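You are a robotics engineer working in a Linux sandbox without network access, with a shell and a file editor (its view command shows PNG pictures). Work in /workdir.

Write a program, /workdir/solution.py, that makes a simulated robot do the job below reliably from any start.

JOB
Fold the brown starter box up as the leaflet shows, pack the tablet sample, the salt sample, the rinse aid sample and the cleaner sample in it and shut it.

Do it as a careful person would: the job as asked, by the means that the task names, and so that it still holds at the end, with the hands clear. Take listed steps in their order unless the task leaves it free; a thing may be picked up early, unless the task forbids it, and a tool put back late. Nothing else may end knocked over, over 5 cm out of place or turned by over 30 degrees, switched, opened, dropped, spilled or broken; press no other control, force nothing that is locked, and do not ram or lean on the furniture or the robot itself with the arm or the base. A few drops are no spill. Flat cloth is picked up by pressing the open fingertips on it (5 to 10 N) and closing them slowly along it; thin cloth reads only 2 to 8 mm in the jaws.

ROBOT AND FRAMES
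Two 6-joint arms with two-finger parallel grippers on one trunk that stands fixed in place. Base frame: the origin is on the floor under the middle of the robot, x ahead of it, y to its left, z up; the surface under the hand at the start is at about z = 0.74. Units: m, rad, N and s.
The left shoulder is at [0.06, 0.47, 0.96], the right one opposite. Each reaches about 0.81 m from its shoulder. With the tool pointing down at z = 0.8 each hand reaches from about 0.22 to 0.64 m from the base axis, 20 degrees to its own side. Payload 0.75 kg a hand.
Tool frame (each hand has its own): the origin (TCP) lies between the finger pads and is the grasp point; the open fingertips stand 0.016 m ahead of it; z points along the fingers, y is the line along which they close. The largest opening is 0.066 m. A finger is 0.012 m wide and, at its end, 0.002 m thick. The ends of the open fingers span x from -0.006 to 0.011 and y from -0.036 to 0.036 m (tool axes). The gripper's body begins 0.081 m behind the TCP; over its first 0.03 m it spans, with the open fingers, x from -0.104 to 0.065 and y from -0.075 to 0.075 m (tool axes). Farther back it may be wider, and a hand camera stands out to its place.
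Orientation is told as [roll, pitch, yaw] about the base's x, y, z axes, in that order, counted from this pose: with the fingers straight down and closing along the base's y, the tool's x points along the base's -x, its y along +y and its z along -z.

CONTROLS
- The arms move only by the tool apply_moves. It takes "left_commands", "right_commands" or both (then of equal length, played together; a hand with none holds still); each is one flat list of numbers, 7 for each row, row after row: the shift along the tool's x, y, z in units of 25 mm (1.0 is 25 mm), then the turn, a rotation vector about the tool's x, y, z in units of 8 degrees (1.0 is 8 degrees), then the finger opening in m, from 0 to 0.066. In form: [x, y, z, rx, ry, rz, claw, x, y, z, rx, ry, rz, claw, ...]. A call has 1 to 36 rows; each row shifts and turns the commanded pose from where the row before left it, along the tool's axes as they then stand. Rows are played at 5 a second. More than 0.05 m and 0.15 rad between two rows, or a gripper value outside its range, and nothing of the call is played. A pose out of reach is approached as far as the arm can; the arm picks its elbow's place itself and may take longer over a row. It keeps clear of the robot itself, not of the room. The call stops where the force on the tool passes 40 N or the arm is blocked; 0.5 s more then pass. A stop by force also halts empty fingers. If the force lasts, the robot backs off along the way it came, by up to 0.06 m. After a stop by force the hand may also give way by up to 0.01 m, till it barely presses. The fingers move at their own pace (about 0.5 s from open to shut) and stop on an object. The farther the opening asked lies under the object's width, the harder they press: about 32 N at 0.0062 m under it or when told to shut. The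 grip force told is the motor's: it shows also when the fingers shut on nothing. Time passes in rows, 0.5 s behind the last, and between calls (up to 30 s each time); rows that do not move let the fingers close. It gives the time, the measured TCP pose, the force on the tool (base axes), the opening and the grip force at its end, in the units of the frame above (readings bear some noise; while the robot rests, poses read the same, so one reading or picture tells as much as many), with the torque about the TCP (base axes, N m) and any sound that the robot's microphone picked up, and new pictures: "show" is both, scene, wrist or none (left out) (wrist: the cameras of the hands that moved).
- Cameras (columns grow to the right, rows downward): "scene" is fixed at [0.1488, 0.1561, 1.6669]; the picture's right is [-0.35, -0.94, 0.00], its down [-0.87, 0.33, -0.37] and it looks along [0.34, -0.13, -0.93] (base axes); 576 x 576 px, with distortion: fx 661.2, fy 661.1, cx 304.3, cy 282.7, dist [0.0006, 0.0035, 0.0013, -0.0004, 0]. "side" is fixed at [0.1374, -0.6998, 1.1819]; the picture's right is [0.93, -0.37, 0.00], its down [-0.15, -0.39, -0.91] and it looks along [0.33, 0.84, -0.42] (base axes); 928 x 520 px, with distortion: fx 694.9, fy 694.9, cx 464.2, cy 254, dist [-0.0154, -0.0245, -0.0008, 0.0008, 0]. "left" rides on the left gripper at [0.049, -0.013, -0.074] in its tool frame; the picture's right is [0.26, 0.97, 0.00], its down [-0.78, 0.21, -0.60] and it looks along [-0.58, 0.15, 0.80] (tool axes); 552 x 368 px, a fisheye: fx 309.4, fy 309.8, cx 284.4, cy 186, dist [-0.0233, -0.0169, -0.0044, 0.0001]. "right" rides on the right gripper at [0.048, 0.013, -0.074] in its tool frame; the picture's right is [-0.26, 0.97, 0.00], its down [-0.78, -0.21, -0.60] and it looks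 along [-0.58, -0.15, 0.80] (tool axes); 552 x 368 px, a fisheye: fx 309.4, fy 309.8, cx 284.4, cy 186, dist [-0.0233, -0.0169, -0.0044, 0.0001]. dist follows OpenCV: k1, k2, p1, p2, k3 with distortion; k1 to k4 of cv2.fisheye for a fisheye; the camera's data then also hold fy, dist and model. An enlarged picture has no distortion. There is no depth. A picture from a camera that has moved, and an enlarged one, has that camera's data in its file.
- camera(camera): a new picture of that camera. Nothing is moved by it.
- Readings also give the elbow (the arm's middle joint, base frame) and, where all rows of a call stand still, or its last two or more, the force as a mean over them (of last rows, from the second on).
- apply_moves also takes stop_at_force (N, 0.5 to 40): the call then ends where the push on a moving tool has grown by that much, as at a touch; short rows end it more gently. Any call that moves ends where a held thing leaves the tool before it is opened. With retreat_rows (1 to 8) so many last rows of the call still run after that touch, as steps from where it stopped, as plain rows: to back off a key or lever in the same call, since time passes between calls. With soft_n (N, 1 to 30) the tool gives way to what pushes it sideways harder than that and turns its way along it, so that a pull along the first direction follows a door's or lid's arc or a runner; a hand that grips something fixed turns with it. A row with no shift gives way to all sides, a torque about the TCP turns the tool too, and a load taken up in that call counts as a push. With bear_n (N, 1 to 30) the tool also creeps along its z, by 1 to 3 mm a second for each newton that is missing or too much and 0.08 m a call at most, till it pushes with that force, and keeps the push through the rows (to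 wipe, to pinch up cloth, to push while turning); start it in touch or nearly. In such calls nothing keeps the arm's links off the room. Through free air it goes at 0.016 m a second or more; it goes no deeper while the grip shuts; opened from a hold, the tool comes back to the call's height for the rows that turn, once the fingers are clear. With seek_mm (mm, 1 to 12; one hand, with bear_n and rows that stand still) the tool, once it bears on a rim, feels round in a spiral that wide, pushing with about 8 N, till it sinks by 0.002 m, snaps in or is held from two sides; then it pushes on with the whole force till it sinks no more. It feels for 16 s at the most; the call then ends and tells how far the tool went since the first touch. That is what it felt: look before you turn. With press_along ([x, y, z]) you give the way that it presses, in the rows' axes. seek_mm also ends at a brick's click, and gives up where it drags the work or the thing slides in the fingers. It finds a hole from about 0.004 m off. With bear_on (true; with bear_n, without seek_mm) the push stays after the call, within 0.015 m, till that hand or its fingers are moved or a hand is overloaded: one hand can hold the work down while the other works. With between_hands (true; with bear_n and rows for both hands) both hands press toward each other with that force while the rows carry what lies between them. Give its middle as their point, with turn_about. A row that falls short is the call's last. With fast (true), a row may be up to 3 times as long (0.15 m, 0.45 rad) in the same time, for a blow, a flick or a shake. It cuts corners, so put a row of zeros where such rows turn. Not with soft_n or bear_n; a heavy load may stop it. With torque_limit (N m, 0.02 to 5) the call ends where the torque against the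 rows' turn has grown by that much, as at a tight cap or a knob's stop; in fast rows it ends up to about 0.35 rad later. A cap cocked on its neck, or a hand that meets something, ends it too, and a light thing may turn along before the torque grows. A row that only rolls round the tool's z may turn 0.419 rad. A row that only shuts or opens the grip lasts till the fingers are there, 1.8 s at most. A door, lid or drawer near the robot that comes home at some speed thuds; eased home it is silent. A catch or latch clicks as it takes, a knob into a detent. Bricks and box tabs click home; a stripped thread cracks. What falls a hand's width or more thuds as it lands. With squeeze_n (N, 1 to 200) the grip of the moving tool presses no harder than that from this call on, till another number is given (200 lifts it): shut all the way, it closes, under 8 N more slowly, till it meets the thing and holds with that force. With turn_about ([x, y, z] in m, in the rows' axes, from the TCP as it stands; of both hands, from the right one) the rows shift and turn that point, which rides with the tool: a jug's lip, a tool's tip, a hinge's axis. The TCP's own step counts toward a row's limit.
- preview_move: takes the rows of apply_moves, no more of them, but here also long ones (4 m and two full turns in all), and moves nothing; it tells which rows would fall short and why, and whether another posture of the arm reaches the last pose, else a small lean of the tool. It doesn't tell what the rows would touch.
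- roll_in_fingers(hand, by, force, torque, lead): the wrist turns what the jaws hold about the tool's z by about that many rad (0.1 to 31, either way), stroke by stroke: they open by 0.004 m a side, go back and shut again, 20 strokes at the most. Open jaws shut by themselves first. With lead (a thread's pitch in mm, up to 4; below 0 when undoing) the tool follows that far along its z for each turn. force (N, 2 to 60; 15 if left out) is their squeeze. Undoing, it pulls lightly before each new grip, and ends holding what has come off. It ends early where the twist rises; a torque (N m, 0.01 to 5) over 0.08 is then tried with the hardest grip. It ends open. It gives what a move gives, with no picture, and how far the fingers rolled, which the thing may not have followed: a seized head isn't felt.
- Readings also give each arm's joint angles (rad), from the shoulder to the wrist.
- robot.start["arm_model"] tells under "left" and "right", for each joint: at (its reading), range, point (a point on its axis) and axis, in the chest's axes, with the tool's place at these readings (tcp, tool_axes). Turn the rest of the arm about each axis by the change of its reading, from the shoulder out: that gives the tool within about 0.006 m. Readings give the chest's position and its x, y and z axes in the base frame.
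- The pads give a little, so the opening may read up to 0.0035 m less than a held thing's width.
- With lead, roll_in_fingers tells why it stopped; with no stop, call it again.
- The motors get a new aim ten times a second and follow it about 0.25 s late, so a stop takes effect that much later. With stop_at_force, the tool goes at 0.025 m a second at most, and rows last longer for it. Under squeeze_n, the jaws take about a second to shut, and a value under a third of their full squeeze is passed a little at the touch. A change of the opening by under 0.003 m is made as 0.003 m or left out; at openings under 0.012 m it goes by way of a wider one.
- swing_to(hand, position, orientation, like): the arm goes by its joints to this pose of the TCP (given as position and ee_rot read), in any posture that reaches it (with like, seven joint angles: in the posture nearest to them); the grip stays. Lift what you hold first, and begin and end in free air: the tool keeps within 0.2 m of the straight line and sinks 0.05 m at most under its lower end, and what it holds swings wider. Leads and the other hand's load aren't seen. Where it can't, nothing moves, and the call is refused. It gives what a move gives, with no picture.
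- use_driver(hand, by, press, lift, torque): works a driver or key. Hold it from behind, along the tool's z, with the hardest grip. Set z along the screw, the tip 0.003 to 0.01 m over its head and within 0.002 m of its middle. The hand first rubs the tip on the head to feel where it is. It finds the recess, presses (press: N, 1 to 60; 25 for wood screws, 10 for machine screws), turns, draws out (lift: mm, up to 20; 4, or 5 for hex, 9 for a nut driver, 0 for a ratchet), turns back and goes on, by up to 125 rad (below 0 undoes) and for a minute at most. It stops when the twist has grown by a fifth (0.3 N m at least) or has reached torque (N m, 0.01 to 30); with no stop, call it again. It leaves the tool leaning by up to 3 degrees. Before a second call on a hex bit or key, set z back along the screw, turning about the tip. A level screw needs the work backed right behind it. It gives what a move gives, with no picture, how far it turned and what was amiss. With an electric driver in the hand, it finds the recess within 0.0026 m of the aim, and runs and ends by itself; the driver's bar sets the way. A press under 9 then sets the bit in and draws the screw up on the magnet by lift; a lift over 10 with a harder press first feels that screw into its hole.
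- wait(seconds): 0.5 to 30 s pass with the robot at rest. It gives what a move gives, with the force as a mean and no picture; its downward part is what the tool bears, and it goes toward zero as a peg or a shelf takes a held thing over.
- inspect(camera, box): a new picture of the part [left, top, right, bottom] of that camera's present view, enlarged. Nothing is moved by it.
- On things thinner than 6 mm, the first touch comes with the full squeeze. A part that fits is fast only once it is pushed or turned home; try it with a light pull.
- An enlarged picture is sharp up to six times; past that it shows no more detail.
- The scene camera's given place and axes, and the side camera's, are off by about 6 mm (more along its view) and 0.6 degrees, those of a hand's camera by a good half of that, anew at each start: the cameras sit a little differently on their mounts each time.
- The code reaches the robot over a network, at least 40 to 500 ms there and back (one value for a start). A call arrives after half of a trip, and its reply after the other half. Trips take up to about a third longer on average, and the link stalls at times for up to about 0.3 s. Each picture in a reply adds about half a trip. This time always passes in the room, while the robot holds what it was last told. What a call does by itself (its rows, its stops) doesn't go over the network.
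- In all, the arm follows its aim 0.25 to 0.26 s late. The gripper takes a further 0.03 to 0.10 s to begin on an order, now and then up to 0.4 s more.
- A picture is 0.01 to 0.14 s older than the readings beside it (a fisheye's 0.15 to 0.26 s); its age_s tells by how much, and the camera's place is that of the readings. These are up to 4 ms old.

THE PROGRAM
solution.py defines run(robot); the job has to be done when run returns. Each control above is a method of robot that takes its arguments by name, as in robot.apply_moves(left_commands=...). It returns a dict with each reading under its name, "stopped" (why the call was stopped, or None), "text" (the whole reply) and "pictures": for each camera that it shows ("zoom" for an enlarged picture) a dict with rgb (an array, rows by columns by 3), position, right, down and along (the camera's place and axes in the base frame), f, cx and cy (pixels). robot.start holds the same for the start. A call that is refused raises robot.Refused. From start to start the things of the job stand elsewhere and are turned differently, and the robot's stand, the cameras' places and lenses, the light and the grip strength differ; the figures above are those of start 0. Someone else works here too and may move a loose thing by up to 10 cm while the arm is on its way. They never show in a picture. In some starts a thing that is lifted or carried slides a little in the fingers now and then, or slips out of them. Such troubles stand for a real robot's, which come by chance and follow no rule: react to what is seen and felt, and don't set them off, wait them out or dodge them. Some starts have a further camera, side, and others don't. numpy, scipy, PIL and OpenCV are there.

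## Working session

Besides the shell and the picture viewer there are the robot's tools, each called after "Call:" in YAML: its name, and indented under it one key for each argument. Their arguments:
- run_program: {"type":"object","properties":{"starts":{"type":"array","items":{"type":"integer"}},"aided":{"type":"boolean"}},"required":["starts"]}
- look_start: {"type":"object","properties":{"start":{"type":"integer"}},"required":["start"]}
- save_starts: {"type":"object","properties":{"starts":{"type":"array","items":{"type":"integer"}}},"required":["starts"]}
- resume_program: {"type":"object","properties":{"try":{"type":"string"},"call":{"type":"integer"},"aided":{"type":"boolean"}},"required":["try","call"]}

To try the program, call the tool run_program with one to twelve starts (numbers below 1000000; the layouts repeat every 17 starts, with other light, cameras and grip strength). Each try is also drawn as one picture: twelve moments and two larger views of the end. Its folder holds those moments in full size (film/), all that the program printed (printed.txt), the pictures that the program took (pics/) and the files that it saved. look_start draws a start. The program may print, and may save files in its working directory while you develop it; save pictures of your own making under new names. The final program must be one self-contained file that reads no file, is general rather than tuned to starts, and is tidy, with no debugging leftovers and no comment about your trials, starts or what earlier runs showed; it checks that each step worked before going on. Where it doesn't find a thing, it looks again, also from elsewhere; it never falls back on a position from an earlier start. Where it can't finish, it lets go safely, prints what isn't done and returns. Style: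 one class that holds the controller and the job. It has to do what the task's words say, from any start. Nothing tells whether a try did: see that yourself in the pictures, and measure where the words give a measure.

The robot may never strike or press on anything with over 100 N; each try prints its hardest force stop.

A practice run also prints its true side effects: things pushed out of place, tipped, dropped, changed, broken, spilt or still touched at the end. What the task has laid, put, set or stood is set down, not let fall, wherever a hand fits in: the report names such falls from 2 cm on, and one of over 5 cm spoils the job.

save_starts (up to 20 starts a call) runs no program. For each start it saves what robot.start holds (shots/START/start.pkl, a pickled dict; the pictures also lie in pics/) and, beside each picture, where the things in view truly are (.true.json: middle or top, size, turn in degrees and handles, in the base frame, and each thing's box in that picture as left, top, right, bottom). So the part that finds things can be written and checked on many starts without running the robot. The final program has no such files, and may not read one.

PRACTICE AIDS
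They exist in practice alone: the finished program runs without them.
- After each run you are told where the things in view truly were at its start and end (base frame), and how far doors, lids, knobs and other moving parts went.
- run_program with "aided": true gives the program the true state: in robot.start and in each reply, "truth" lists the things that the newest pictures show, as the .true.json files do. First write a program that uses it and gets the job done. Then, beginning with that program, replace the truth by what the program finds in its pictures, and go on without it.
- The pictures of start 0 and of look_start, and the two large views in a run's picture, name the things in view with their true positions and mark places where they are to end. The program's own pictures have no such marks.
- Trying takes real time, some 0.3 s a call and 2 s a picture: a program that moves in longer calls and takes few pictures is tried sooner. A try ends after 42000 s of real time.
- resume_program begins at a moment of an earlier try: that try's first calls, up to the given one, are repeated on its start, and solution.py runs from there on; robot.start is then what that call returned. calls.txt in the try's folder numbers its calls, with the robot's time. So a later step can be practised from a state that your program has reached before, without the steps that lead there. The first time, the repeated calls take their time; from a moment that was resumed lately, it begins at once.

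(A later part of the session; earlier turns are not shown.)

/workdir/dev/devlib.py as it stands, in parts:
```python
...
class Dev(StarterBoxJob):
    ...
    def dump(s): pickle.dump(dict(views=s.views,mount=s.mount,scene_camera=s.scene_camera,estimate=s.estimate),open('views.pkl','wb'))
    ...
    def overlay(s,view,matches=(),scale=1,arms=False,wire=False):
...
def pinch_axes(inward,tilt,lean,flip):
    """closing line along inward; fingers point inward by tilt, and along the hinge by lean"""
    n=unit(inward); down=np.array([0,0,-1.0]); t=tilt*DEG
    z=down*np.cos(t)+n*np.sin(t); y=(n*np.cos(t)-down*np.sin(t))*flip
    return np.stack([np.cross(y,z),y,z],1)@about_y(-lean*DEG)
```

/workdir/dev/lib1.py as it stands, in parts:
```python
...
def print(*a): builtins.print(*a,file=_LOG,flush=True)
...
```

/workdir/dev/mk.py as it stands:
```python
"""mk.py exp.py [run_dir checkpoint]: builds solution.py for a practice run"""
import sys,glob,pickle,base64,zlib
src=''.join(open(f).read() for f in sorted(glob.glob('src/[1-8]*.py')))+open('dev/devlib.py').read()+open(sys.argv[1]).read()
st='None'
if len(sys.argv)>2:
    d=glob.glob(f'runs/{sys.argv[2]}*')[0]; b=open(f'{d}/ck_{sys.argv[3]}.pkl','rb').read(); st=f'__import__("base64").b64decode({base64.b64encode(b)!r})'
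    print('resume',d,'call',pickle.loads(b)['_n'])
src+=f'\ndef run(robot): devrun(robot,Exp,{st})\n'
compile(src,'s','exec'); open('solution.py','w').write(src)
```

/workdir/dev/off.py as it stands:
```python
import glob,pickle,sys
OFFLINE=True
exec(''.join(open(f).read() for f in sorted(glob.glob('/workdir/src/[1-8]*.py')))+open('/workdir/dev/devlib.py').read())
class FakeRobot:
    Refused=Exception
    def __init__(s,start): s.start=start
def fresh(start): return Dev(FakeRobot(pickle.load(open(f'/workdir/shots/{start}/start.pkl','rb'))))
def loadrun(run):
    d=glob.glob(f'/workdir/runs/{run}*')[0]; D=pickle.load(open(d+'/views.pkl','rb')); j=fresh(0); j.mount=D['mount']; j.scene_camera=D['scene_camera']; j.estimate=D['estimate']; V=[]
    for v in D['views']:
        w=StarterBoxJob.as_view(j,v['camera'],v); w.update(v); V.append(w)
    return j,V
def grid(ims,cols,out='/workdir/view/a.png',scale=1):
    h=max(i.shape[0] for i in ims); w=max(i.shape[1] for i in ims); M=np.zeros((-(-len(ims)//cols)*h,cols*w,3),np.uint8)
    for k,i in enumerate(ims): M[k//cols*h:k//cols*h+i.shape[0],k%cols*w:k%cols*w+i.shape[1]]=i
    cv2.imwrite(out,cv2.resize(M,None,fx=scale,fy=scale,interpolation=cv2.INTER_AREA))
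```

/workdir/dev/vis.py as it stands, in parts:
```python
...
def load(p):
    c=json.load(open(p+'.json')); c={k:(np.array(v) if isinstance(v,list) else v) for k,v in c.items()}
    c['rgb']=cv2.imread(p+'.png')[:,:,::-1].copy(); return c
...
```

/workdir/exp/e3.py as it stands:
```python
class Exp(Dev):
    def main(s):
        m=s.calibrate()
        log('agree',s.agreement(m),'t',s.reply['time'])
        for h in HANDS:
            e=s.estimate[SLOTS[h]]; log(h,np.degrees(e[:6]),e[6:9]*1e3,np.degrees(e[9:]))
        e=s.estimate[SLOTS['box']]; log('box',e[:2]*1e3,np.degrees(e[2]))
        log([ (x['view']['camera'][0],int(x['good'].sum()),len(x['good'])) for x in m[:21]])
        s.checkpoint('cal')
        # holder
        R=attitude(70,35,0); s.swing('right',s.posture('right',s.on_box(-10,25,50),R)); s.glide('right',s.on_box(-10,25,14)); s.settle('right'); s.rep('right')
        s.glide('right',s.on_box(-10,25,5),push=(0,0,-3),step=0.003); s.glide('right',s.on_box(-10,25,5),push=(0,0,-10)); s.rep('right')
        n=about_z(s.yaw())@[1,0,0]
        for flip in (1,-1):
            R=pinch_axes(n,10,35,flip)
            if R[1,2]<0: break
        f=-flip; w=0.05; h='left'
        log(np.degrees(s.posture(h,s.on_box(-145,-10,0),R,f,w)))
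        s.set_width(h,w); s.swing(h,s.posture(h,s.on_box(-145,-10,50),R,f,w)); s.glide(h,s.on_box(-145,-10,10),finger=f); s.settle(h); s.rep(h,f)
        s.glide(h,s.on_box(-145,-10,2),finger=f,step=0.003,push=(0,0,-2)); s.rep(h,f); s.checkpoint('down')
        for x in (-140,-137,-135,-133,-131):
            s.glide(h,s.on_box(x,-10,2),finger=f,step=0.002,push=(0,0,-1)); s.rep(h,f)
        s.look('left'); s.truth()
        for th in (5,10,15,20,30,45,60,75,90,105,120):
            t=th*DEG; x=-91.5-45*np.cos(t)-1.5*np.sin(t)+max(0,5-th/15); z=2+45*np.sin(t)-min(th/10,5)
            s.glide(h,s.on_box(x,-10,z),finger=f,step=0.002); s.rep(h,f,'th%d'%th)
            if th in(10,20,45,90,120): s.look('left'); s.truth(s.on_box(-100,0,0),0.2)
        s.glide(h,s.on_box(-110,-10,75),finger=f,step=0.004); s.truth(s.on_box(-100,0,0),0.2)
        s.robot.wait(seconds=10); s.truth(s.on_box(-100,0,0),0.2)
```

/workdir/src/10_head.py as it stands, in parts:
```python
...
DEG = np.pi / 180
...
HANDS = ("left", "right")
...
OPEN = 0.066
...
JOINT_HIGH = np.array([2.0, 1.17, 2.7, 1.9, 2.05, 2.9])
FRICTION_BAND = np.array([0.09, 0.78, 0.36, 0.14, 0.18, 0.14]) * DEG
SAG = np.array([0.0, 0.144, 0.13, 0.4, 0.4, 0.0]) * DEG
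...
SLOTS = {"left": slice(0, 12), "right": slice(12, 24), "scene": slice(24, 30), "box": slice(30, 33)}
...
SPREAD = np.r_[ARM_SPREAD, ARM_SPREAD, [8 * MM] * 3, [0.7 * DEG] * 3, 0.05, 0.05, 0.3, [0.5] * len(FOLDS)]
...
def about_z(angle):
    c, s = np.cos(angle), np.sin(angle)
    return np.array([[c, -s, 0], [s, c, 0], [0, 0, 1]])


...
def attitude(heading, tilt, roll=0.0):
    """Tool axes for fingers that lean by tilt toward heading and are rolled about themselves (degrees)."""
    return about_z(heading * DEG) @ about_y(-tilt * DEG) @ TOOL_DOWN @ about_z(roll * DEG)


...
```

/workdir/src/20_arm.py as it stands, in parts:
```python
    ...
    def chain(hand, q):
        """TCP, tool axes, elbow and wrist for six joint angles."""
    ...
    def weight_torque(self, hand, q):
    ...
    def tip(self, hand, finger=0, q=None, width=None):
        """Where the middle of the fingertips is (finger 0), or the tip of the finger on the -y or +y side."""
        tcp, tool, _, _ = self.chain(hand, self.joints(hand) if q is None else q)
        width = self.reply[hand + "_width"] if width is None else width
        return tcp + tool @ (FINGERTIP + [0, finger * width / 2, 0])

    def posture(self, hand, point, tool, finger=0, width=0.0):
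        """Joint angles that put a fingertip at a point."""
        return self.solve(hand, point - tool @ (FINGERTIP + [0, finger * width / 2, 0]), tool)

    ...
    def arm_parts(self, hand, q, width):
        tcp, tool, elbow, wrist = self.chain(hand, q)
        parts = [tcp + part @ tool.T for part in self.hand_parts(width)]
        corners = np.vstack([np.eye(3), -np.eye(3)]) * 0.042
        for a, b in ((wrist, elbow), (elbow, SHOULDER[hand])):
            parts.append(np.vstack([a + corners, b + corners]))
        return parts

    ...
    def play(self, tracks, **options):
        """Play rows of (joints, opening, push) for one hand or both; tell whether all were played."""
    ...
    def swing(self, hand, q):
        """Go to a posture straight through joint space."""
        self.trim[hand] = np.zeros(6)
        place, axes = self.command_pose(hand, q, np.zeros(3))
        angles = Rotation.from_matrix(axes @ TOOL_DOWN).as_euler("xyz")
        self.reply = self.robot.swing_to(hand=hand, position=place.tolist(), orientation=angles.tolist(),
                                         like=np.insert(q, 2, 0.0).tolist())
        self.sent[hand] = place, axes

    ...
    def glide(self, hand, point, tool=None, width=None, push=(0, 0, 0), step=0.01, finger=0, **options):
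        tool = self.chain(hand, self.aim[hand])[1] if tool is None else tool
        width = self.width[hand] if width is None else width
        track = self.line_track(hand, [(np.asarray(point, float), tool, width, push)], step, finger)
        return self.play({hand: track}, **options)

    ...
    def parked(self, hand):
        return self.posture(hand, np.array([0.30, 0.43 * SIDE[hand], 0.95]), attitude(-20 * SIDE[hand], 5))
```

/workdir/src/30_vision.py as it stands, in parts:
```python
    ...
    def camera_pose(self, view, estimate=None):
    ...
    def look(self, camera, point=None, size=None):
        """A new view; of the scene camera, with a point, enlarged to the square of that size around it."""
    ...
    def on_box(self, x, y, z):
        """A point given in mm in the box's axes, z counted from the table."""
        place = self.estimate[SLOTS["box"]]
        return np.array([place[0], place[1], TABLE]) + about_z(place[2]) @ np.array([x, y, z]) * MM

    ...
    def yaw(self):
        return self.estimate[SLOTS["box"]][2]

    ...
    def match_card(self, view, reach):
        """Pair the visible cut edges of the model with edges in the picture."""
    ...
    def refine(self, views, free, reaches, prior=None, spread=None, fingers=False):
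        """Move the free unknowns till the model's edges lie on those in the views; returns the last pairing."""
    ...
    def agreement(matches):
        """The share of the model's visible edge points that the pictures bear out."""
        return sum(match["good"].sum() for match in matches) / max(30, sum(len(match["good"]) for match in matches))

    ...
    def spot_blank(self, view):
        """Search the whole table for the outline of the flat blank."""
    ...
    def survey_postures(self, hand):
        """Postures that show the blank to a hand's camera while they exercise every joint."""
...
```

```bash
cd /workdir; cat > /tmp/t.py <<'E'
exec(open('/workdir/dev/off.py').read())
j,V=loadrun('009_start3')
V=V[1:22]
m=[j.match_card(v,3) for v in V]
for x in m: x['good']=x['found']&(np.abs(x['misses'](j.estimate))<1.5)
grid([j.overlay(v,m,wire=True) for v in V[1:10]],3,scale=0.9)
for v in V[:11]: print(v['camera'],v.get('age_s'),np.degrees(v['joints']['left']).round(0),v['T']['box']['centre'])
E
python3 /tmp/t.py
```

```text
scene 0.098 [ -9. -22. 131.  -1.  67.  12.] [0.395, -0.025, 0.741]
left 0.205 [-60.  48.  40.   2.  84. 100.] [0.395, -0.025, 0.741]
left 0.219 [ -46.   35.   82.  -39.   43. -157.] [0.395, -0.025, 0.741]
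left 0.224 [-65.  26. 104.  49.  13.  11.] [0.395, -0.025, 0.741]
left 0.22 [-77.  48.  59.  37.  66. -75.] [0.395, -0.025, 0.741]
left 0.225 [-57.  53.  42.   0.  85.   3.] [0.395, -0.025, 0.741]
left 0.222 [-43.  35.  79. -38.  51.  97.] [0.395, -0.025, 0.741]
left 0.207 [-66.  17. 110.  36.  17. -86.] [0.395, -0.025, 0.741]
left 0.203 [-70.  16. 115.  41.  44. 166.] [0.395, -0.025, 0.741]
left 0.22 [ -59.   48.   40.    1.   85. -110.] [0.395, -0.025, 0.741]
left 0.226 [-49.  40.  73. -28.  49.  -8.] [0.395, -0.025, 0.741]
```

View /workdir/view/a.png

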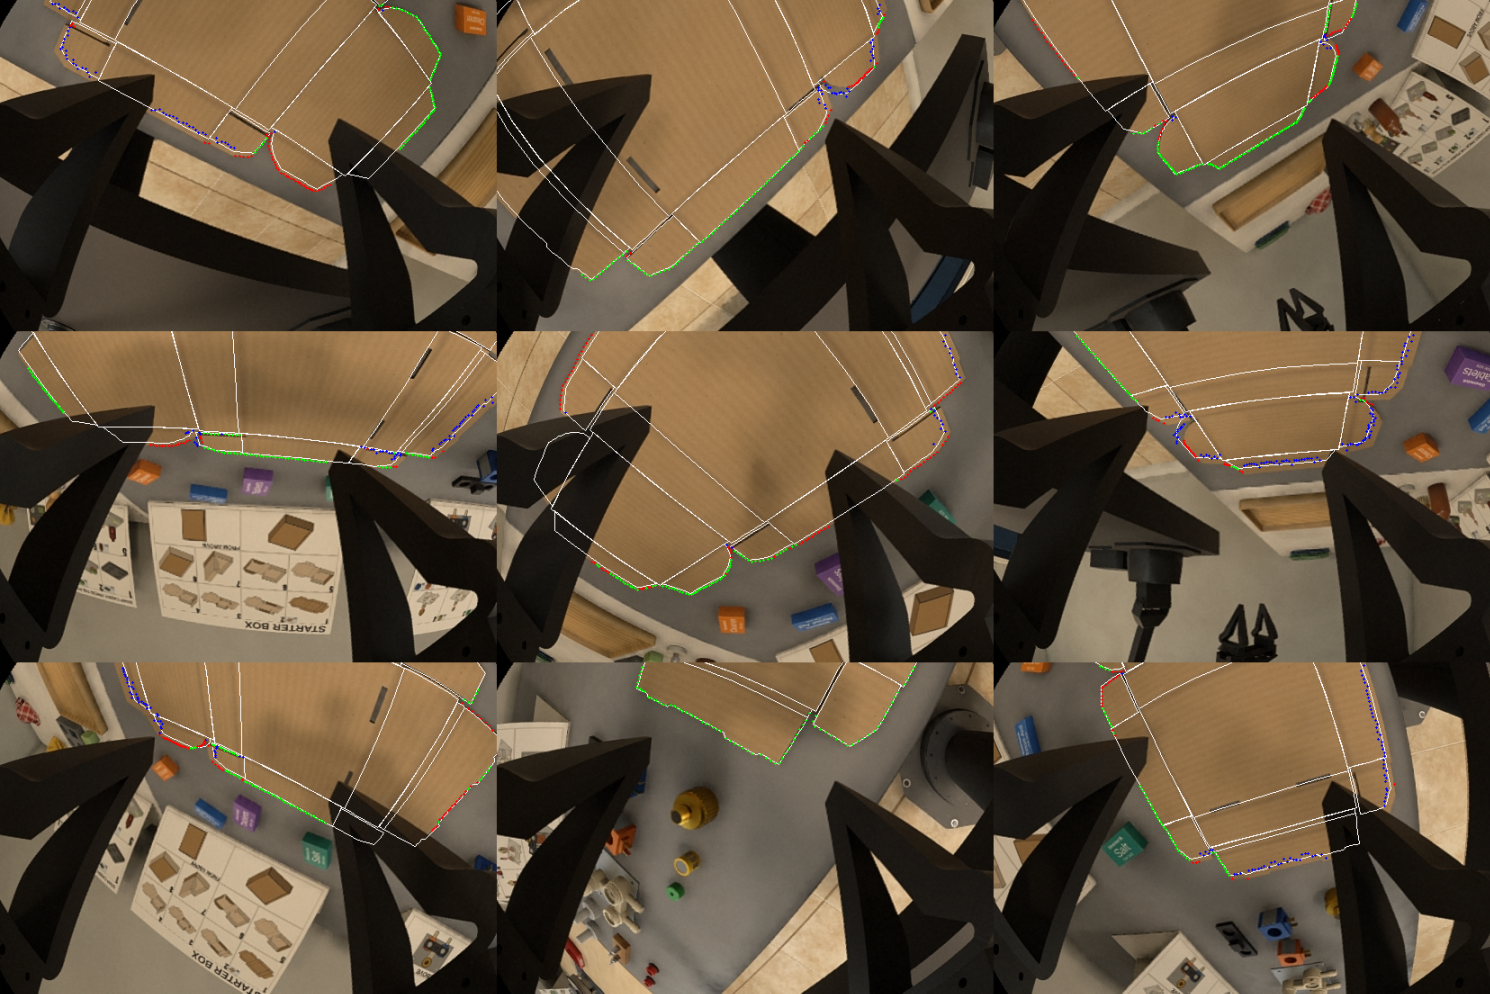

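```bash
cd /workdir; cat > /tmp/t.py <<'E'
exec(open('/workdir/dev/off.py').read())
j,V=loadrun('009_start3')
V=V[1:22]; e0=V[0]['est'].copy(); print(e0[30:33])
j.estimate=e0.copy(); prior=np.zeros(len(SPREAD)); prior[30:33]=e0[30:33]
for r in (60,45,30,18,10,6,4,3,10,6,4,3):
    m=j.refine(V,["left","right","scene","box"],(r,),prior,fingers=True)
    e=j.estimate; print(r,np.degrees(e[:6]),e[6:9]*1e3,e[30:32]*1e3,'%.2f'%j.agreement(m),[int(np.median(np.abs(x['misses'](e))[x['found']])*10) for x in m[:11]])
E
python3 /tmp/t.py
```

```text
[ 0.38 -0.03 -3.15]
60 [-0.43 -0.61  0.63 -0.13 -0.36 -2.82] [-6.14  4.63  0.66] [392.22 -26.73] 0.47 [5, 35, 34, 39, 20, 20, 32, 34, 17, 32, 29]
45 [-0.41 -0.65  0.84 -0.14 -0.39 -3.18] [-7.51  5.38  0.68] [391.27 -24.02] 0.66 [5, 25, 22, 18, 12, 9, 36, 42, 23, 27, 28]
30 [-0.35 -0.83  1.07 -0.2  -0.48 -3.29] [-7.66  5.41  1.07] [391.04 -23.2 ] 0.70 [3, 22, 21, 16, 12, 6, 40, 33, 20, 25, 24]
18 [-0.25 -0.95  1.24 -0.31 -0.56 -3.33] [-7.72  5.38  1.25] [391.13 -22.6 ] 0.73 [2, 22, 20, 14, 10, 9, 46, 28, 16, 25, 18]
10 [-0.17 -1.    1.25 -0.38 -0.59 -3.3 ] [-7.72  5.25  1.17] [391.68 -22.8 ] 0.74 [2, 23, 17, 11, 9, 12, 51, 24, 13, 29, 14]
6 [-0.11 -1.05  1.26 -0.42 -0.6  -3.25] [-7.76  5.16  1.02] [392.13 -23.23] 0.75 [2, 23, 15, 8, 10, 16, 42, 21, 8, 33, 12]
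4 [-0.09 -1.13  1.31 -0.46 -0.58 -3.26] [-7.78  5.19  0.9 ] [392.33 -23.32] 0.76 [1, 25, 10, 7, 9, 16, 26, 16, 4, 28, 11]
3 [-0.06 -1.17  1.28 -0.53 -0.5  -3.23] [-7.8   5.3   0.81] [392.55 -23.4 ] 0.77 [1, 9, 5, 10, 7, 15, 11, 12, 3, 12, 10]
10 [-0.14 -1.09  1.29 -0.43 -0.52 -3.25] [-7.77  5.26  1.01] [391.88 -23.01] 0.75 [2, 28, 11, 11, 10, 12, 53, 21, 6, 36, 15]
6 [-0.12 -1.12  1.28 -0.45 -0.52 -3.26] [-7.81  5.24  0.92] [392.23 -23.27] 0.76 [1, 29, 10, 9, 9, 13, 40, 20, 4, 40, 15]
4 [-0.09 -1.16  1.27 -0.51 -0.49 -3.23] [-7.84  5.32  0.83] [392.51 -23.41] 0.76 [1, 18, 5, 10, 7, 12, 20, 16, 3, 21, 14]
3 [-0.07 -1.16  1.22 -0.55 -0.45 -3.18] [-7.86  5.33  0.78] [392.69 -23.56] 0.77 [1, 8, 4, 11, 6, 12, 11, 12, 3, 9, 13]
```

```bash
cd /workdir; cat > /tmp/t.py <<'E'
exec(open('/workdir/dev/off.py').read())
j7,V7=loadrun('007_start3')
for run in ('007_start3','009_start3'):
  j,V=loadrun(run); V=V[1:22]; print(run)
  for v in V[1:]:
    h=v['camera']; j.estimate=np.zeros(len(SPREAD)); p,a=j.camera_pose(v); d=(v['position']-p)*1e3
    j.estimate=(j7.estimate if h=='left' else loadrun.__globals__.setdefault('E9',None) if 0 else j7.estimate).copy(); j.estimate[30:33]=[.3952,-.0252,179.2*DEG]; e=j.estimate.copy()
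    sp=SPREAD.copy(); sp[SLOTS[h]]=np.r_[[1*DEG]*6,[1e-5]*6]
    m=j.refine([v],[h],(20,10,6,4,3),None,sp)
    q=v['joints'][h]; dt=j.tip(h,0,q+j.estimate[SLOTS[h]][:6],0)-j.tip(h,0,q+e[SLOTS[h]][:6],0)
    print(h,np.degrees(q).round(0),'moved',d.round(1),'dq',np.degrees(j.estimate-e)[SLOTS[h]][:6].round(1),'dtip',(dt*1e3).round(1),'%.2f'%j.agreement(m))
E
python3 /tmp/t.py; grep -n "" runs/009_start3/calls.txt | sed -n 1,20p
```

```text
007_start3
left [-60.  47.  41.   2.  83. 100.] moved [-0.8  0.9 -0.1] dq [ 0.  -0.1  0.1 -0.   0.1  0.2] dtip [-0.1  0.4  0.2] 0.98
left [ -46.   35.   82.  -39.   44. -157.] moved [-0.2  1.5 -0.4] dq [-0.1  0.1  0.  -0.  -0.  -0.1] dtip [-0.9 -0.4 -0.8] 0.98
left [-65.  26. 104.  56.  12.   4.] moved [-1.3  0.4 -0.3] dq [-0.  -0.2  0.2 -0.   0.   0.2] dtip [-0.5  0.8  0.4] 0.89
left [-77.  48.  58.  37.  66. -75.] moved [-0.3  0.2  0.3] dq [ 0.1 -0.   0.  -0.   0.   0.2] dtip [ 1.   0.6 -0.1] 0.84
left [-58.  57.  34.  -0.  88.   2.] moved [-0.4 -0.2  0.3] dq [-0.  -0.1  0.1 -0.  -0.  -0.1] dtip [-0.3  0.  -0.1] 0.94
left [-43.  34.  79. -38.  52.  96.] moved [-0.9  0.7  0.4] dq [ 0.  -0.   0.1 -0.1  0.1  0.3] dtip [-0.3  0.4  0.1] 0.97
left [-66.  16. 109.  37.  18. -87.] moved [-0.3  0.3  0.3] dq [ 0.1  0.2 -0.1  0.1 -0.1  0.1] dtip [ 0.6 -0.3 -1.1] 0.91
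left [-72.  26.  97.  38.  49. 169.] moved [-0.2  1.3  0.2] dq [-0.  -0.1  0.  -0.1 -0.   0.2] dtip [-0.3 -0.2  0.8] 0.97
left [ -60.   46.   40.    1.   85. -109.] moved [0.4 0.5 0.2] dq [ 0.   0.   0.  -0.  -0.  -0.1] dtip [-0.  -0.2 -0.1] 0.99
left [-48.  39.  73. -29.  48.  -7.] moved [-0.3  0.3  0.7] dq [-0.   0.   0.1 -0.1 -0.1 -0. ] dtip [-0.2 -0.2 -0.4] 0.94
right [  51.   21.   86.   -0.   64. -109.] moved [0.8 1.  0.3] dq [ 0.1 -0.1  0.2 -0.  -0.1  0.2] dtip [-0.7  0.1  0. ] 1.00
right [ 29.  20. 110.  49.  44. 130.] moved [0.6 0.8 0.3] dq [ 0.2  0.   0.   0.  -0.2  0.2] dtip [-0.8  1.3 -0.2] 0.89
right [ 44.   1. 147. 163.  12. 123.] moved [0.8 0.4 0.1] dq [ 0.2 -0.7  0.1  0.3 -0.9 -0.1] dtip [-1.  -1.   1.9] 0.89
right [ 59.  12. 126.  50.  30. 105.] moved [0.5 0.9 0. ] dq [ 0.1  0.2 -0.2  0.3 -0.1  0.1] dtip [ 0.1  1.5 -0.1] 1.00
right [ 59.  12. 126.  50.  30. 105.] moved [0.4 0.9 0. ] dq [ 0.1  0.2 -0.2  0.3 -0.1  0.1] dtip [ 0.1  1.5 -0. ] 1.00
right [ 85.  15.  99. -15.  64. 123.] moved [0.1 0.4 0.2] dq [-0.1  0.1  0.  -0.  -0.1 -0. ] dtip [ 0.8  0.2 -1.1] 0.92
right [ 72.  36.  57.   4.  95. 175.] moved [0.6 0.9 0.1] dq [-0.   0.   0.   0.1  0.   0.1] dtip [-0.3 -0.  -0.3] 0.97
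right [  52.   49.   63.   26.   89. -111.] moved [ 1.1  0.9 -0.1] dq [ 0.  -0.1  0.1 -0.1  0.1 -0. ] dtip [-0.  -0.7  0.4] 1.00
right [ 44.  20. 105.  35.  62. 175.] moved [0.7 0.8 0.1] dq [ 0.1  0.1 -0.   0.3 -0.1  0.2] dtip [-0.5  1.3  0.1] 0.95
right [ 60.  13. 125.  40.  22. 123.] moved [0.4 0.8 0.3] dq [ 0.1  0.2 -0.2  0.3 -0.1  0.1] dtip [-0.3  1.4 -0.3] 1.00
009_start3
left [-60.  48.  40.   2.  84. 100.] moved [-1.1  1.1 -0.1] dq [ 0.  -0.1  0.1 -0.1  0.1  0.2] dtip [-0.2  0.4  0.1] 0.98
left [ -46.   35.   82.  -39.   43. -157.] moved [-0.5  1.6 -0.4] dq [-0.3 -0.3  0.5  0.1  1.2  0.1] dtip [-8.1  1.5 -1.2] 0.98
left [-65.  26. 104.  49.  13.  11.] moved [-1.2  0.3 -0.2] dq [-0.  -0.1  0.1 -0.1  0.1  0.2] dtip [-0.5  0.6  0.3] 0.90
left [-77.  48.  59.  37.  66. -75.] moved [ 0.  -0.   0.6] dq [ 0.1  0.  -0.   0.  -0.1  0.2] dtip [ 0.9  0.1 -0.1] 0.85
left [-57.  53.  42.   0.  85.   3.] moved [-0.4 -0.2  0.1] dq [-0.1  0.  -0.  -0.1  0.  -0.1] dtip [-0.7 -0.4 -0.1] 0.95
left [-43.  35.  79. -38.  51.  97.] moved [-0.8  0.5  0.4] dq [-0.2 -0.3  0.7 -0.1  1.2  0.2] dtip [-7.8  2.6 -1.1] 0.96
left [-66.  17. 110.  36.  17. -86.] moved [-0.3 -0.   0.3] dq [ 0.2  0.1  0.2  0.3  1.2 -0. ] dtip [ 2.4  6.1 -4.3] 0.91
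left [-70.  16. 115.  41.  44. 166.] moved [-0.1  1.2  0.3] dq [ 0.3 -0.5  0.6 -0.1  0.8  0.1] dtip [1.1 7.2 0.9] 1.00
left [ -59.   48.   40.    1.   85. -110.] moved [0.2 0.9 0.4] dq [-0.  -0.   0.  -0.  -0.  -0.1] dtip [-0.4 -0.2  0.2] 1.00
left [-49.  40.  73. -28.  49.  -8.] moved [0.1 0.3 0.4] dq [-0.  -0.1  0.1 -0.1 -0.   0. ] dtip [-0.5  0.2  0. ] 0.89
right [  51.   22.   87.   -0.   64. -109.] moved [0.8 1.  0.1] dq [ 0.1 -0.1  0.1 -0.  -0.1  0.2] dtip [-0.8  0.3 -0.1] 0.99
right [ 29.  20. 110.  48.  45. 131.] moved [0.5 0.9 0.2] dq [ 0.2 -0.   0.  -0.  -0.2  0.2] dtip [-0.7  1.3 -0. ] 0.89
right [ 71.  21. 109. -47.  46.  88.] moved [ 0.3 -0.1 -0.1] dq [-0.   0.1  0.  -0.1  0.1  0.1] dtip [ 0.3 -0.6 -0.9] 0.93
right [ 50.  36.  73.   0.  71. -10.] moved [0.4 0.  0.1] dq [ 0.1 -0.1  0.1 -0.1  0.1  0.1] dtip [-0.9 -0.4  0.1] 0.92
right [  26.   20.  106.   44.   53. -120.] moved [ 0.9  0.5 -0.2] dq [ 0.2 -0.3  0.2 -0.2 -0.2  0.3] dtip [-0.8  0.5  0.9] 0.92
right [  64.    7.  128.  -45.   37. -166.] moved [ 0.3  0.8 -0.1] dq [ 0.3 -0.2  0.1  0.   0.1  0.3] dtip [-1.6  0.6  0.7] 0.96
right [ 50.  21.  86.  -0.  65. 100.] moved [0.4 0.7 0. ] dq [ 0.2 -0.2  0.2  0.  -0.   0.3] dtip [-1.8  0.5  0.4] 0.98
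right [ 33.  22. 105.  38.  45. -17.] moved [0.3 0.4 0. ] dq [ 0.1 -0.1  0.2  0.  -0.2 -0.2] dtip [-0.5 -0.   0.1] 0.91
1:1 2.2 s swing_to
2:2 3.9 s swing_to
3:3 3.9 s camera
4:4 4.7 s inspect
5:5 7.3 s swing_to
6:6 8.3 s wait
7:7 8.4 s camera
8:8 12.3 s swing_to
9:9 13.3 s wait
10:10 13.4 s camera
11:11 16.0 s swing_to
12:12 17.1 s wait
13:13 17.2 s camera
14:14 19.1 s swing_to
15:15 20.3 s wait
16:16 20.4 s camera
17:17 22.2 s swing_to
18:18 23.3 s wait
19:19 23.3 s camera
20:20 27.0 s swing_to
```

```bash
cd /workdir; cat > /tmp/t.py <<'E'
exec(open('/workdir/dev/off.py').read())
j,V=loadrun('009_start3')
for v in V[2:22]:
    h=v['camera']; q=v['joints'][h]; print(h,np.degrees(q).round(0),j.weight_torque(h,q), 'tilt',np.degrees(np.arccos(-j.chain(h,q)[1][2,2])).round(0))
E
python3 /tmp/t.py; cat runs/009_start3/pics/010_left.json
```

```text
left [-60.  48.  40.   2.  84. 100.] [0.   9.37 3.68 0.05 0.08 0.01] tilt 8.0
left [ -46.   35.   82.  -39.   43. -157.] [0.   8.17 3.39 0.26 0.06 0.03] tilt 36.0
left [-65.  26. 104.  49.  13.  11.] [ 0.    7.2   3.22 -0.04  0.28  0.05] tilt 42.0
left [-77.  48.  59.  37.  66. -75.] [ 0.    9.26  3.6  -0.39  0.05  0.01] tilt 35.0
left [-57.  53.  42.   0.  85.   3.] [0.   9.61 3.67 0.   0.07 0.  ] tilt 0.0
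left [-43.  35.  79. -38.  51.  97.] [0.   8.28 3.51 0.34 0.08 0.01] tilt 35.0
left [-66.  17. 110.  36.  17. -86.] [ 0.    6.42  3.34 -0.14  0.3  -0.03] tilt 40.0
left [-70.  16. 115.  41.  44. 166.] [ 0.    5.78  2.81 -0.24 -0.09 -0.04] tilt 30.0
left [ -59.   48.   40.    1.   85. -110.] [ 0.    9.31  3.67 -0.08  0.07 -0.01] tilt 8.0
left [-49.  40.  73. -28.  49.  -8.] [ 0.    8.74  3.62  0.19  0.22 -0.03] tilt 30.0
right [  51.   22.   87.   -0.   64. -109.] [ 0.    7.09  3.49 -0.06  0.07 -0.01] tilt 8.0
right [ 29.  20. 110.  48.  45. 131.] [ 0.    6.28  2.84 -0.25 -0.1  -0.03] tilt 35.0
right [ 71.  21. 109. -47.  46.  88.] [ 0.    6.48  2.97  0.3  -0.05 -0.01] tilt 35.0
right [ 50.  36.  73.   0.  71. -10.] [ 0.    8.35  3.47 -0.01  0.07  0.  ] tilt 0.0
right [  26.   20.  106.   44.   53. -120.] [ 0.    6.42  3.04 -0.35 -0.1  -0.01] tilt 35.0
right [  64.    7.  128.  -45.   37. -166.] [ 0.    4.74  2.65  0.22 -0.08  0.04] tilt 30.0
right [ 50.  21.  86.  -0.  65. 100.] [0.   7.06 3.53 0.07 0.08 0.01] tilt 8.0
right [ 33.  22. 105.  38.  45. -17.] [ 0.    6.72  3.12 -0.22  0.08  0.03] tilt 30.0cat: runs/009_start3/pics/010_left.json: No such file or directory
```

```bash
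cd /workdir; cat > exp/e4.py <<'E'
class Exp(Dev):
    def main(s):
        for h in HANDS: s.swing(h,s.parked(h))
        s.spot_blank(s.look('scene')); tags=[]
        Z=np.zeros(3)
        for h in HANDS:
            Q=list(s.survey_postures(h))
            for i in (5,6) if h=='left' else (1,):
                q=Q[i]; s.swing(h,Q[i-1]); s.swing(h,q)
                for w in (0.5,2):
                    s.reply=s.robot.wait(seconds=w); s.look(h); tags.append((h,i,'swing'))
                for k in (4,3,5,2,1,0,4):
                    for sg in (1,-1):
                        d=np.eye(6)[k]*sg*(5 if k>2 else 2.5)*DEG
                        s.play({h:[(q+d*a,OPEN,Z) for a in (.5,1,1,.7,.4,.2,.05,0,0)]}); s.look(h); tags.append((h,i,'j%d from %+d'%(k,sg)))
            s.swing(h,s.parked(h))
        pickle.dump(tags,open('tags.pkl','wb'))
E
python3 dev/mk.py exp/e4.py
```

```text
(no output)
```

Call:
run_program:
  starts: [3]

```text
start 3: the program ran to its end; ended at 146 s after 107 calls; force stops 0; side effects: none; picture: runs/010_start3/film.png
truly, at the start (base frame, m): brown starter box middle [0.395, -0.025, 0.741], turned 179.0 degrees; tablet sample middle [0.606, -0.083, 0.749], turned 175.0 degrees; brown starter box inside top [0.395, -0.026, 0.743], turned 179.0 degrees; salt sample middle [0.604, 0.042, 0.749], turned -166.0 degrees; rinse aid sample middle [0.677, -0.167, 0.749], turned -104.0 degrees; cleaner sample middle [0.595, -0.258, 0.749], turned 136.0 degrees; brown starter box front wall middle [0.396, 0.07, 0.741], turned to -0.0 degrees (shut 90.0, open 0.0); brown starter box wall top middle [0.396, 0.096, 0.741], turned to -0.0 degrees (shut 90.0, open 0.0); brown starter box right front ear middle [0.282,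 0.074, 0.741], turned to -0.0 degrees (shut 90.0, open 0.0); brown starter box lid middle [0.392, -0.208, 0.741], turned to -0.0 degrees (shut 90.0, open 0.0); brown starter box inner wall middle [0.397, 0.121, 0.741], turned to 0.0 degrees (shut 90.0, open 0.0); brown starter box right side middle [0.28, -0.023, 0.741], turned to 0.0 degrees (shut 90.0, open 0.0); brown starter box lid flap middle [0.391, -0.292, 0.741], turned to 0.0 degrees (shut 90.0, open 0.0); brown starter box right lid wing middle [0.288, -0.209, 0.741], turned to 0.0 degrees (shut 90.0, open 0.0); brown starter box back wall middle [0.393, -0.119, 0.741], turned to -0.0 degrees (shut 90.0, open 0.0); brass hose adapter middle [0.358, 0.212, 0.759], turned -90.0 degrees
truly, at the end (base frame, m): brown starter box middle [0.395, -0.025, 0.741], turned 179.0 degrees; tablet sample middle [0.606, -0.083, 0.749], turned 175.0 degrees; brown starter box inside top [0.395, -0.026, 0.743], turned 179.0 degrees; salt sample middle [0.604, 0.042, 0.749], turned -166.0 degrees; rinse aid sample middle [0.677, -0.167, 0.749], turned -104.0 degrees; cleaner sample middle [0.595, -0.258, 0.749], turned 136.0 degrees; green flow restrictor middle [0.353, 0.33, 0.746], turned -90.0 degrees; inlet valve body middle [0.452, 0.44, 0.765], turned -90.0 degrees; yellow strainer middle [0.348, 0.275, 0.75], turned -90.0 degrees; brown starter box lid flap middle [0.391, -0.292, 0.741], turned to 0.0 degrees (shut 90.0, open 0.0); bamboo tray middle [0.423, -0.563, 0.751], turned -90.0 degrees; orange coil middle [0.446, 0.311, 0.755], turned -95.0 degrees; brass hose adapter middle [0.358, 0.212, 0.759], turned -90.0 degrees; plunger block middle [0.433, 0.61, 0.748], turned -90.0 degrees; brown starter box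 right lid wing middle [0.288, -0.209, 0.741], turned to 0.0 degrees (shut 90.0, open 0.0); blue coil middle [0.446, 0.229, 0.755], turned -83.0 degrees
truly, parts that move: brown starter box front wall turns from 90 (shut) to 0 (open) degrees: -0 at the start, -0 to -0 on the way, -0 at the end; brown starter box wall top turns from 90 (shut) to 0 (open) degrees: -0 at the start, -0 to -0 on the way, -0 at the end; brown starter box right front ear turns from 90 (shut) to 0 (open) degrees: -0 at the start, -0 to -0 on the way, -0 at the end; brown starter box lid turns from 90 (shut) to 0 (open) degrees: -0 at the start, -0 to -0 on the way, -0 at the end; brown starter box inner wall turns from 90 (shut) to 0 (open) degrees: 0 at the start, 0 to 0 on the way, 0 at the end; brown starter box right side turns from 90 (shut) to 0 (open) degrees: 0 at the start, 0 to 0 on the way, 0 at the end; brown starter box lid flap turns from 90 (shut) to 0 (open) degrees: 0 at the start, 0 to 0 on the way, 0 at the end; brown starter box right lid wing turns from 90 (shut) to 0 (open) degrees: 0 at the start, 0 to 0 on the way, 0 at the end
```

```bash
cd /workdir; cat > /tmp/t.py <<'E'
exec(open('/workdir/dev/off.py').read())
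j7,V7=loadrun('007_start3')
j,V=loadrun('010_start3'); tags=pickle.load(open('/workdir/runs/010_start3/tags.pkl','rb'))
for v,t in zip(V[1:],tags):
    h=v['camera']; j.estimate=j7.estimate.copy(); j.estimate[30:33]=[.3952,-.0252,179.2*DEG]; e=j.estimate.copy()
    sp=SPREAD.copy(); sp[SLOTS[h]]=np.r_[[1.5*DEG]*6,[1e-5]*6]
    m=j.refine([v],[h],(20,10,6,4,3),None,sp)
    q=v['joints'][h]; dt=j.tip(h,0,q+j.estimate[SLOTS[h]][:6],0)-j.tip(h,0,q+e[SLOTS[h]][:6],0)
    print(t,'dq',np.degrees(j.estimate-e)[SLOTS[h]][:6].round(1),'dtip',(dt*1e3).round(1),'%.2f'%j.agreement(m))
E
python3 /tmp/t.py
```

```text
('left', 5, 'swing') dq [-0.1 -0.3  0.5  0.   1.4  0.2] dtip [-7.2  2.9 -1. ] 0.96
('left', 5, 'swing') dq [-0.1 -0.3  0.6 -0.1  1.3  0.2] dtip [-7.2  2.9 -1.2] 0.96
('left', 5, 'j4 from +1') dq [-0.1 -0.3  0.5  0.   1.4  0.2] dtip [-7.2  2.8 -1.2] 0.97
('left', 5, 'j4 from -1') dq [-0.1 -0.3  0.6 -0.   1.2  0.1] dtip [-7.3  2.5 -1.2] 0.96
('left', 5, 'j3 from +1') dq [-0.1 -0.3  0.6 -0.1  1.3  0.2] dtip [-7.3  2.7 -1.4] 0.96
('left', 5, 'j3 from -1') dq [-0.1 -0.3  0.5 -0.   1.4  0.2] dtip [-7.1  2.9 -1.3] 0.97
('left', 5, 'j5 from +1') dq [-0.1 -0.3  0.6 -0.1  1.3  0.3] dtip [-7.1  3.  -1.2] 0.97
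('left', 5, 'j5 from -1') dq [-0.1 -0.3  0.6 -0.   1.3  0.2] dtip [-7.2  2.8 -1.3] 0.96
('left', 5, 'j2 from +1') dq [-0.1 -0.3  0.6 -0.1  1.3  0.2] dtip [-7.2  2.7 -1.2] 0.97
('left', 5, 'j2 from -1') dq [-0.1 -0.3  0.5  0.   1.4  0.2] dtip [-7.1  2.8 -1.3] 0.96
('left', 5, 'j1 from +1') dq [-0.1 -0.2  0.5 -0.   1.3  0.2] dtip [-7.4  2.6 -1.3] 0.97
('left', 5, 'j1 from -1') dq [-0.1 -0.3  0.6 -0.   1.3  0.1] dtip [-7.6  2.7 -0.9] 0.96
('left', 5, 'j0 from +1') dq [-0.1 -0.3  0.6 -0.1  1.2  0.3] dtip [-7.4  2.7 -1.1] 0.97
('left', 5, 'j0 from -1') dq [-0.1 -0.3  0.7 -0.1  1.2  0.3] dtip [-7.6  2.9 -1.1] 0.96
('left', 5, 'j4 from +1') dq [-0.1 -0.3  0.7 -0.1  1.2  0.2] dtip [-7.4  2.8 -0.9] 0.96
('left', 5, 'j4 from -1') dq [-0.1 -0.4  0.7 -0.   1.2  0.1] dtip [-7.5  2.8 -0.9] 0.95
('left', 6, 'swing') dq [ 0.2  0.2  0.   0.3  1.4 -0.1] dtip [ 2.5  5.8 -4.3] 0.90
('left', 6, 'swing') dq [ 0.1  0.1  0.1  0.3  1.4 -0.1] dtip [ 2.2  5.9 -3.9] 0.90
('left', 6, 'j4 from +1') dq [ 0.2  0.1  0.1  0.2  1.3 -0.1] dtip [ 2.1  5.9 -4.1] 0.91
('left', 6, 'j4 from -1') dq [ 0.1  0.1  0.1  0.3  1.4 -0.1] dtip [ 2.2  5.8 -4. ] 0.91
('left', 6, 'j3 from +1') dq [0.2 0.1 0.2 0.2 1.2 0.1] dtip [ 1.8  6.  -4.4] 0.91
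('left', 6, 'j3 from -1') dq [0.2 0.1 0.1 0.3 1.3 0. ] dtip [ 2.3  5.9 -4. ] 0.90
('left', 6, 'j5 from +1') dq [ 0.2  0.1  0.1  0.3  1.3 -0. ] dtip [ 2.2  6.  -4. ] 0.91
('left', 6, 'j5 from -1') dq [0.2 0.1 0.2 0.1 1.2 0. ] dtip [ 2.   5.8 -4.3] 0.91
('left', 6, 'j2 from +1') dq [ 0.2  0.1  0.2  0.2  1.2 -0. ] dtip [ 2.2  5.8 -4.2] 0.91
('left', 6, 'j2 from -1') dq [0.2 0.1 0.2 0.3 1.2 0. ] dtip [ 2.1  5.8 -4.2] 0.91
('left', 6, 'j1 from +1') dq [0.2 0.2 0.1 0.2 1.3 0.1] dtip [ 2.1  5.8 -4.2] 0.91
('left', 6, 'j1 from -1') dq [0.1 0.1 0.1 0.2 1.3 0. ] dtip [ 1.9  5.6 -4.1] 0.91
('left', 6, 'j0 from +1') dq [0.1 0.1 0.1 0.2 1.3 0. ] dtip [ 2.1  5.7 -3.9] 0.91
('left', 6, 'j0 from -1') dq [0.1 0.2 0.1 0.2 1.3 0.1] dtip [ 2.   5.6 -4.2] 0.91
('left', 6, 'j4 from +1') dq [ 0.1  0.2  0.   0.3  1.4 -0. ] dtip [ 2.2  5.5 -4. ] 0.91
('left', 6, 'j4 from -1') dq [0.2 0.1 0.1 0.2 1.2 0. ] dtip [ 2.2  5.8 -4.2] 0.91
('right', 1, 'swing') dq [ 0.2 -0.   0.  -0.1 -0.1  0.3] dtip [-0.7  1.1  0.1] 0.89
('right', 1, 'swing') dq [ 0.2 -0.1  0.  -0.1 -0.1  0.2] dtip [-0.8  1.1  0.2] 0.89
('right', 1, 'j4 from +1') dq [ 0.3 -0.   0.1  0.   0.   0.2] dtip [-1.8  1.5  0.1] 0.89
('right', 1, 'j4 from -1') dq [ 0.3 -0.   0.   0.  -0.2  0.2] dtip [-0.7  1.4  0.1] 0.90
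('right', 1, 'j3 from +1') dq [ 0.2  0.1  0.   0.  -0.1  0.3] dtip [-0.9  1.2 -0.5] 0.90
('right', 1, 'j3 from -1') dq [ 0.3 -0.   0.  -0.1 -0.2  0.2] dtip [-1.   1.4 -0.1] 0.91
('right', 1, 'j5 from +1') dq [ 0.2  0.1  0.   0.1 -0.1  0.3] dtip [-0.8  1.  -0.7] 0.90
('right', 1, 'j5 from -1') dq [ 0.2 -0.   0.  -0.  -0.1  0.2] dtip [-0.9  1.3  0. ] 0.91
('right', 1, 'j2 from +1') dq [ 0.3 -0.  -0.  -0.1 -0.1  0.3] dtip [-0.9  1.3  0. ] 0.91
('right', 1, 'j2 from -1') dq [ 0.3 -0.1  0.1 -0.1 -0.2  0.3] dtip [-0.8  1.2 -0. ] 0.90
('right', 1, 'j1 from +1') dq [ 0.2  0.1  0.   0.2 -0.1  0.2] dtip [-0.8  1.2 -0.8] 0.90
('right', 1, 'j1 from -1') dq [ 0.2  0.1 -0.   0.  -0.1  0.3] dtip [-0.9  1.1 -0.4] 0.90
('right', 1, 'j0 from +1') dq [ 0.2  0.   0.   0.  -0.1  0.2] dtip [-0.6  1.  -0.3] 0.90
('right', 1, 'j0 from -1') dq [ 0.2  0.1  0.   0.1 -0.1  0.2] dtip [-0.8  1.  -0.7] 0.90
('right', 1, 'j4 from +1') dq [ 0.1  0.1 -0.   0.1 -0.   0.1] dtip [-0.8  1.  -0.7] 0.90
('right', 1, 'j4 from -1') dq [ 0.1  0.   0.   0.1 -0.1  0.1] dtip [-0.8  0.9 -0.4] 0.91
```

```bash
cd /workdir; cat > /tmp/t.py <<'E'
exec(open('/workdir/dev/off.py').read())
for st in (3,7):
  D=pickle.load(open(f'/workdir/runs/008_start{st}/servo.pkl','rb'))
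  for x in D:
    if x['tag']=='swing': print(st,x['h'],np.degrees(x['q']).round(0),np.degrees(x['J']).round(0))
E
python3 /tmp/t.py
```

```text
3 left [ -9. -21. 130.  -1.  67.  11.] [  9. -21.   0. 130.   1.  67. -12.]
3 right [  9. -21. 130.   1.  67. -12.] [  9. -21.   0. 130.   1.  67. -12.]
3 left [-41.  15. 112.  -5.  29. -84.] [ 41.  15.   0. 112.   5.  29.  84.]
3 left [-42.  29.  94.   4.  24. -46.] [42. 29.  0. 94. -4. 23. 46.]
3 left [-54.  51.  46.   2.  75. -56.] [54. 51.  0. 46. -1. 75. 56.]
3 left [-43.  46.  58.   1.  71.  85.] [ 43.  46.   0.  58.  -1.  71. -85.]
3 left [-50.  38.  79. -18.  32.  52.] [ 50.  38.   0.  79.  18.  32. -52.]
3 left [-35.  30.  87.  -7.  55.  99.] [ 35.  30.   0.  87.   7.  55. -99.]
3 left [-46.  38.  71.  -4.  67.  97.] [ 46.  38.   0.  71.   4.  67. -97.]
3 left [-34.  10. 129. -64.  34. 100.] [  34.   10.    0.  129. -116.  -34.   80.]
3 left [-58.  35.  82. -10.  32.  84.] [ 58.  35.   0.  82.  10.  32. -84.]
3 right [ 50.  23.  97.  17.  47. -33.] [ 50.  23.   0.  97.  17.  47. -33.]
3 right [ 41.  14. 122.  56.  35. -19.] [ 41.  14.   0. 121.  56.  35. -19.]
3 right [ 55.  11. 117. -13.  40.   3.] [ 55.  11.   0. 117. -13.  40.   3.]
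3 right [54. 44. 60.  5. 60. 29.] [54. 44.  0. 60.  5. 60. 29.]
3 right [37. 40. 74. 27. 53. -2.] [37. 40.  0. 74. 27. 53. -2.]
3 right [ 65.  35.  84. -29.  36.  91.] [ 65.  35.   0.  84. -29.  36.  91.]
3 right [ 60.  22. 106. -14.  26.  15.] [ 60.  21.   0. 106. -14.  26.  15.]
3 right [ 34.  26.  93.  13.  51. -59.] [ 34.  26.   0.  93.  13.  51. -59.]
3 right [59. 47. 54. -6. 69. -6.] [59. 47.  0. 54. -6. 69. -6.]
7 left [ -9. -21. 130.  -1.  67.  12.] [  9. -21.   0. 130.   1.  67. -12.]
7 right [  9. -21. 130.   1.  67. -11.] [  9. -21.   0. 130.   1.  67. -11.]
7 left [-41.  15. 112.  -5.  29. -84.] [ 41.  15.   0. 112.   6.  29.  84.]
7 left [-42.  29.  94.   4.  24. -46.] [42. 29.  0. 94. -4. 24. 45.]
7 left [-54.  51.  46.   1.  75. -56.] [54. 51.  0. 46. -1. 75. 56.]
7 left [-43.  46.  58.   1.  71.  85.] [ 43.  46.   0.  58.  -1.  71. -85.]
7 left [-50.  38.  79. -17.  32.  51.] [ 50.  38.   0.  79.  17.  32. -51.]
7 left [-35.  30.  87.  -7.  55.  99.] [ 35.  30.   0.  87.   7.  55. -99.]
7 left [-46.  37.  71.  -4.  67.  97.] [ 46.  37.   0.  71.   4.  67. -97.]
7 left [-34.  10. 129. -64.  35. 100.] [  34.   10.    0.  129. -116.  -35.   80.]
7 left [-57.  35.  82. -11.  33.  86.] [ 57.  35.   0.  82.  11.  33. -86.]
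7 right [ 50.  23.  97.  16.  48. -32.] [ 50.  23.   0.  97.  16.  48. -32.]
7 right [ 41.  14. 122.  56.  35. -20.] [ 41.  14.   0. 122.  56.  35. -20.]
7 right [ 55.  11. 117. -13.  40.   3.] [ 55.  11.   0. 117. -13.  40.   3.]
7 right [54. 44. 61.  5. 60. 30.] [54. 44.  0. 61.  5. 60. 30.]
7 right [37. 40. 74. 27. 53. -2.] [37. 40.  0. 74. 27. 53. -2.]
7 right [ 65.  35.  84. -30.  36.  91.] [ 65.  35.   0.  84. -30.  36.  91.]
7 right [ 60.  21. 106. -14.  26.  14.] [ 60.  21.   0. 105. -14.  27.  14.]
7 right [ 34.  26.  92.  13.  51. -58.] [ 34.  26.   0.  92.  13.  51. -58.]
7 right [59. 47. 54. -7. 69. -5.] [58. 47.  0. 54. -6. 69. -6.]
```

```bash
cd /workdir; python3 - <<'E'
p='src/20_arm.py'; s=open(p).read()
s=s.replace("like=np.insert(q, 2, 0.0).tolist())","like=np.insert(q * READ_SIGNS[hand], 2, 0.0).tolist())")
open(p,'w').write(s)
p='src/10_head.py'; s=open(p).read()
s=s.replace("FRICTION_BAND =",'READ_SIGNS = {"left": np.array([-1, 1, 1, -1, 1, -1]), "right": np.ones(6)}\nFRICTION_BAND =')
open(p,'w').write(s)
s=open('exp/e3.py').read()
s=s.replace("R=attitude(70,35,0); s.swing('right',s.posture('right',s.on_box(-10,25,50),R)); s.glide('right',s.on_box(-10,25,14))","R=attitude(70,35,0); s.swing('right',s.posture('right',s.on_box(20,-25,50),R)); s.glide('right',s.on_box(20,-25,14))").replace("on_box(-10,25,5)","on_box(20,-25,5)")
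s=s.replace("pinch_axes(n,10,35,flip)","pinch_axes(n,7,48,flip)").replace(",-10,",",-50,").replace("push=(0,0,-10)","push=(0,0,-6)").replace("w=0.05","w=0.066")
open('exp/e3.py','w').write(s)
E
python3 dev/mk.py exp/e3.py; cat > /tmp/t.py <<'E'
exec(open('/workdir/dev/off.py').read())
j,V=loadrun('009_start3'); s=j
n=about_z(s.yaw())@[1,0,0]
for flip in (1,-1):
    R=pinch_axes(n,7,48,flip)
    if R[1,2]<0: break
print(R,np.degrees(s.posture('left',s.on_box(-145,-50,0),R,-flip,.066)))
A=np.vstack(s.arm_parts('left',s.posture('left',s.on_box(-75,-50,40),R,-flip,.066),.066)); B=np.vstack(s.arm_parts('right',s.posture('right',s.on_box(20,-25,5),attitude(70,35,0)),.066))
print(np.linalg.norm(A[:,None]-B,axis=2).min(), A[:,2].min())
E
python3 /tmp/t.py
```

```text
[[-0.09  0.99 -0.08]
 [ 0.67  0.   -0.74]
 [-0.74 -0.12 -0.66]] [-31.58  61.    62.09 -60.55  50.83  93.22]
0.04269668291199149 0.7759324309705072
```

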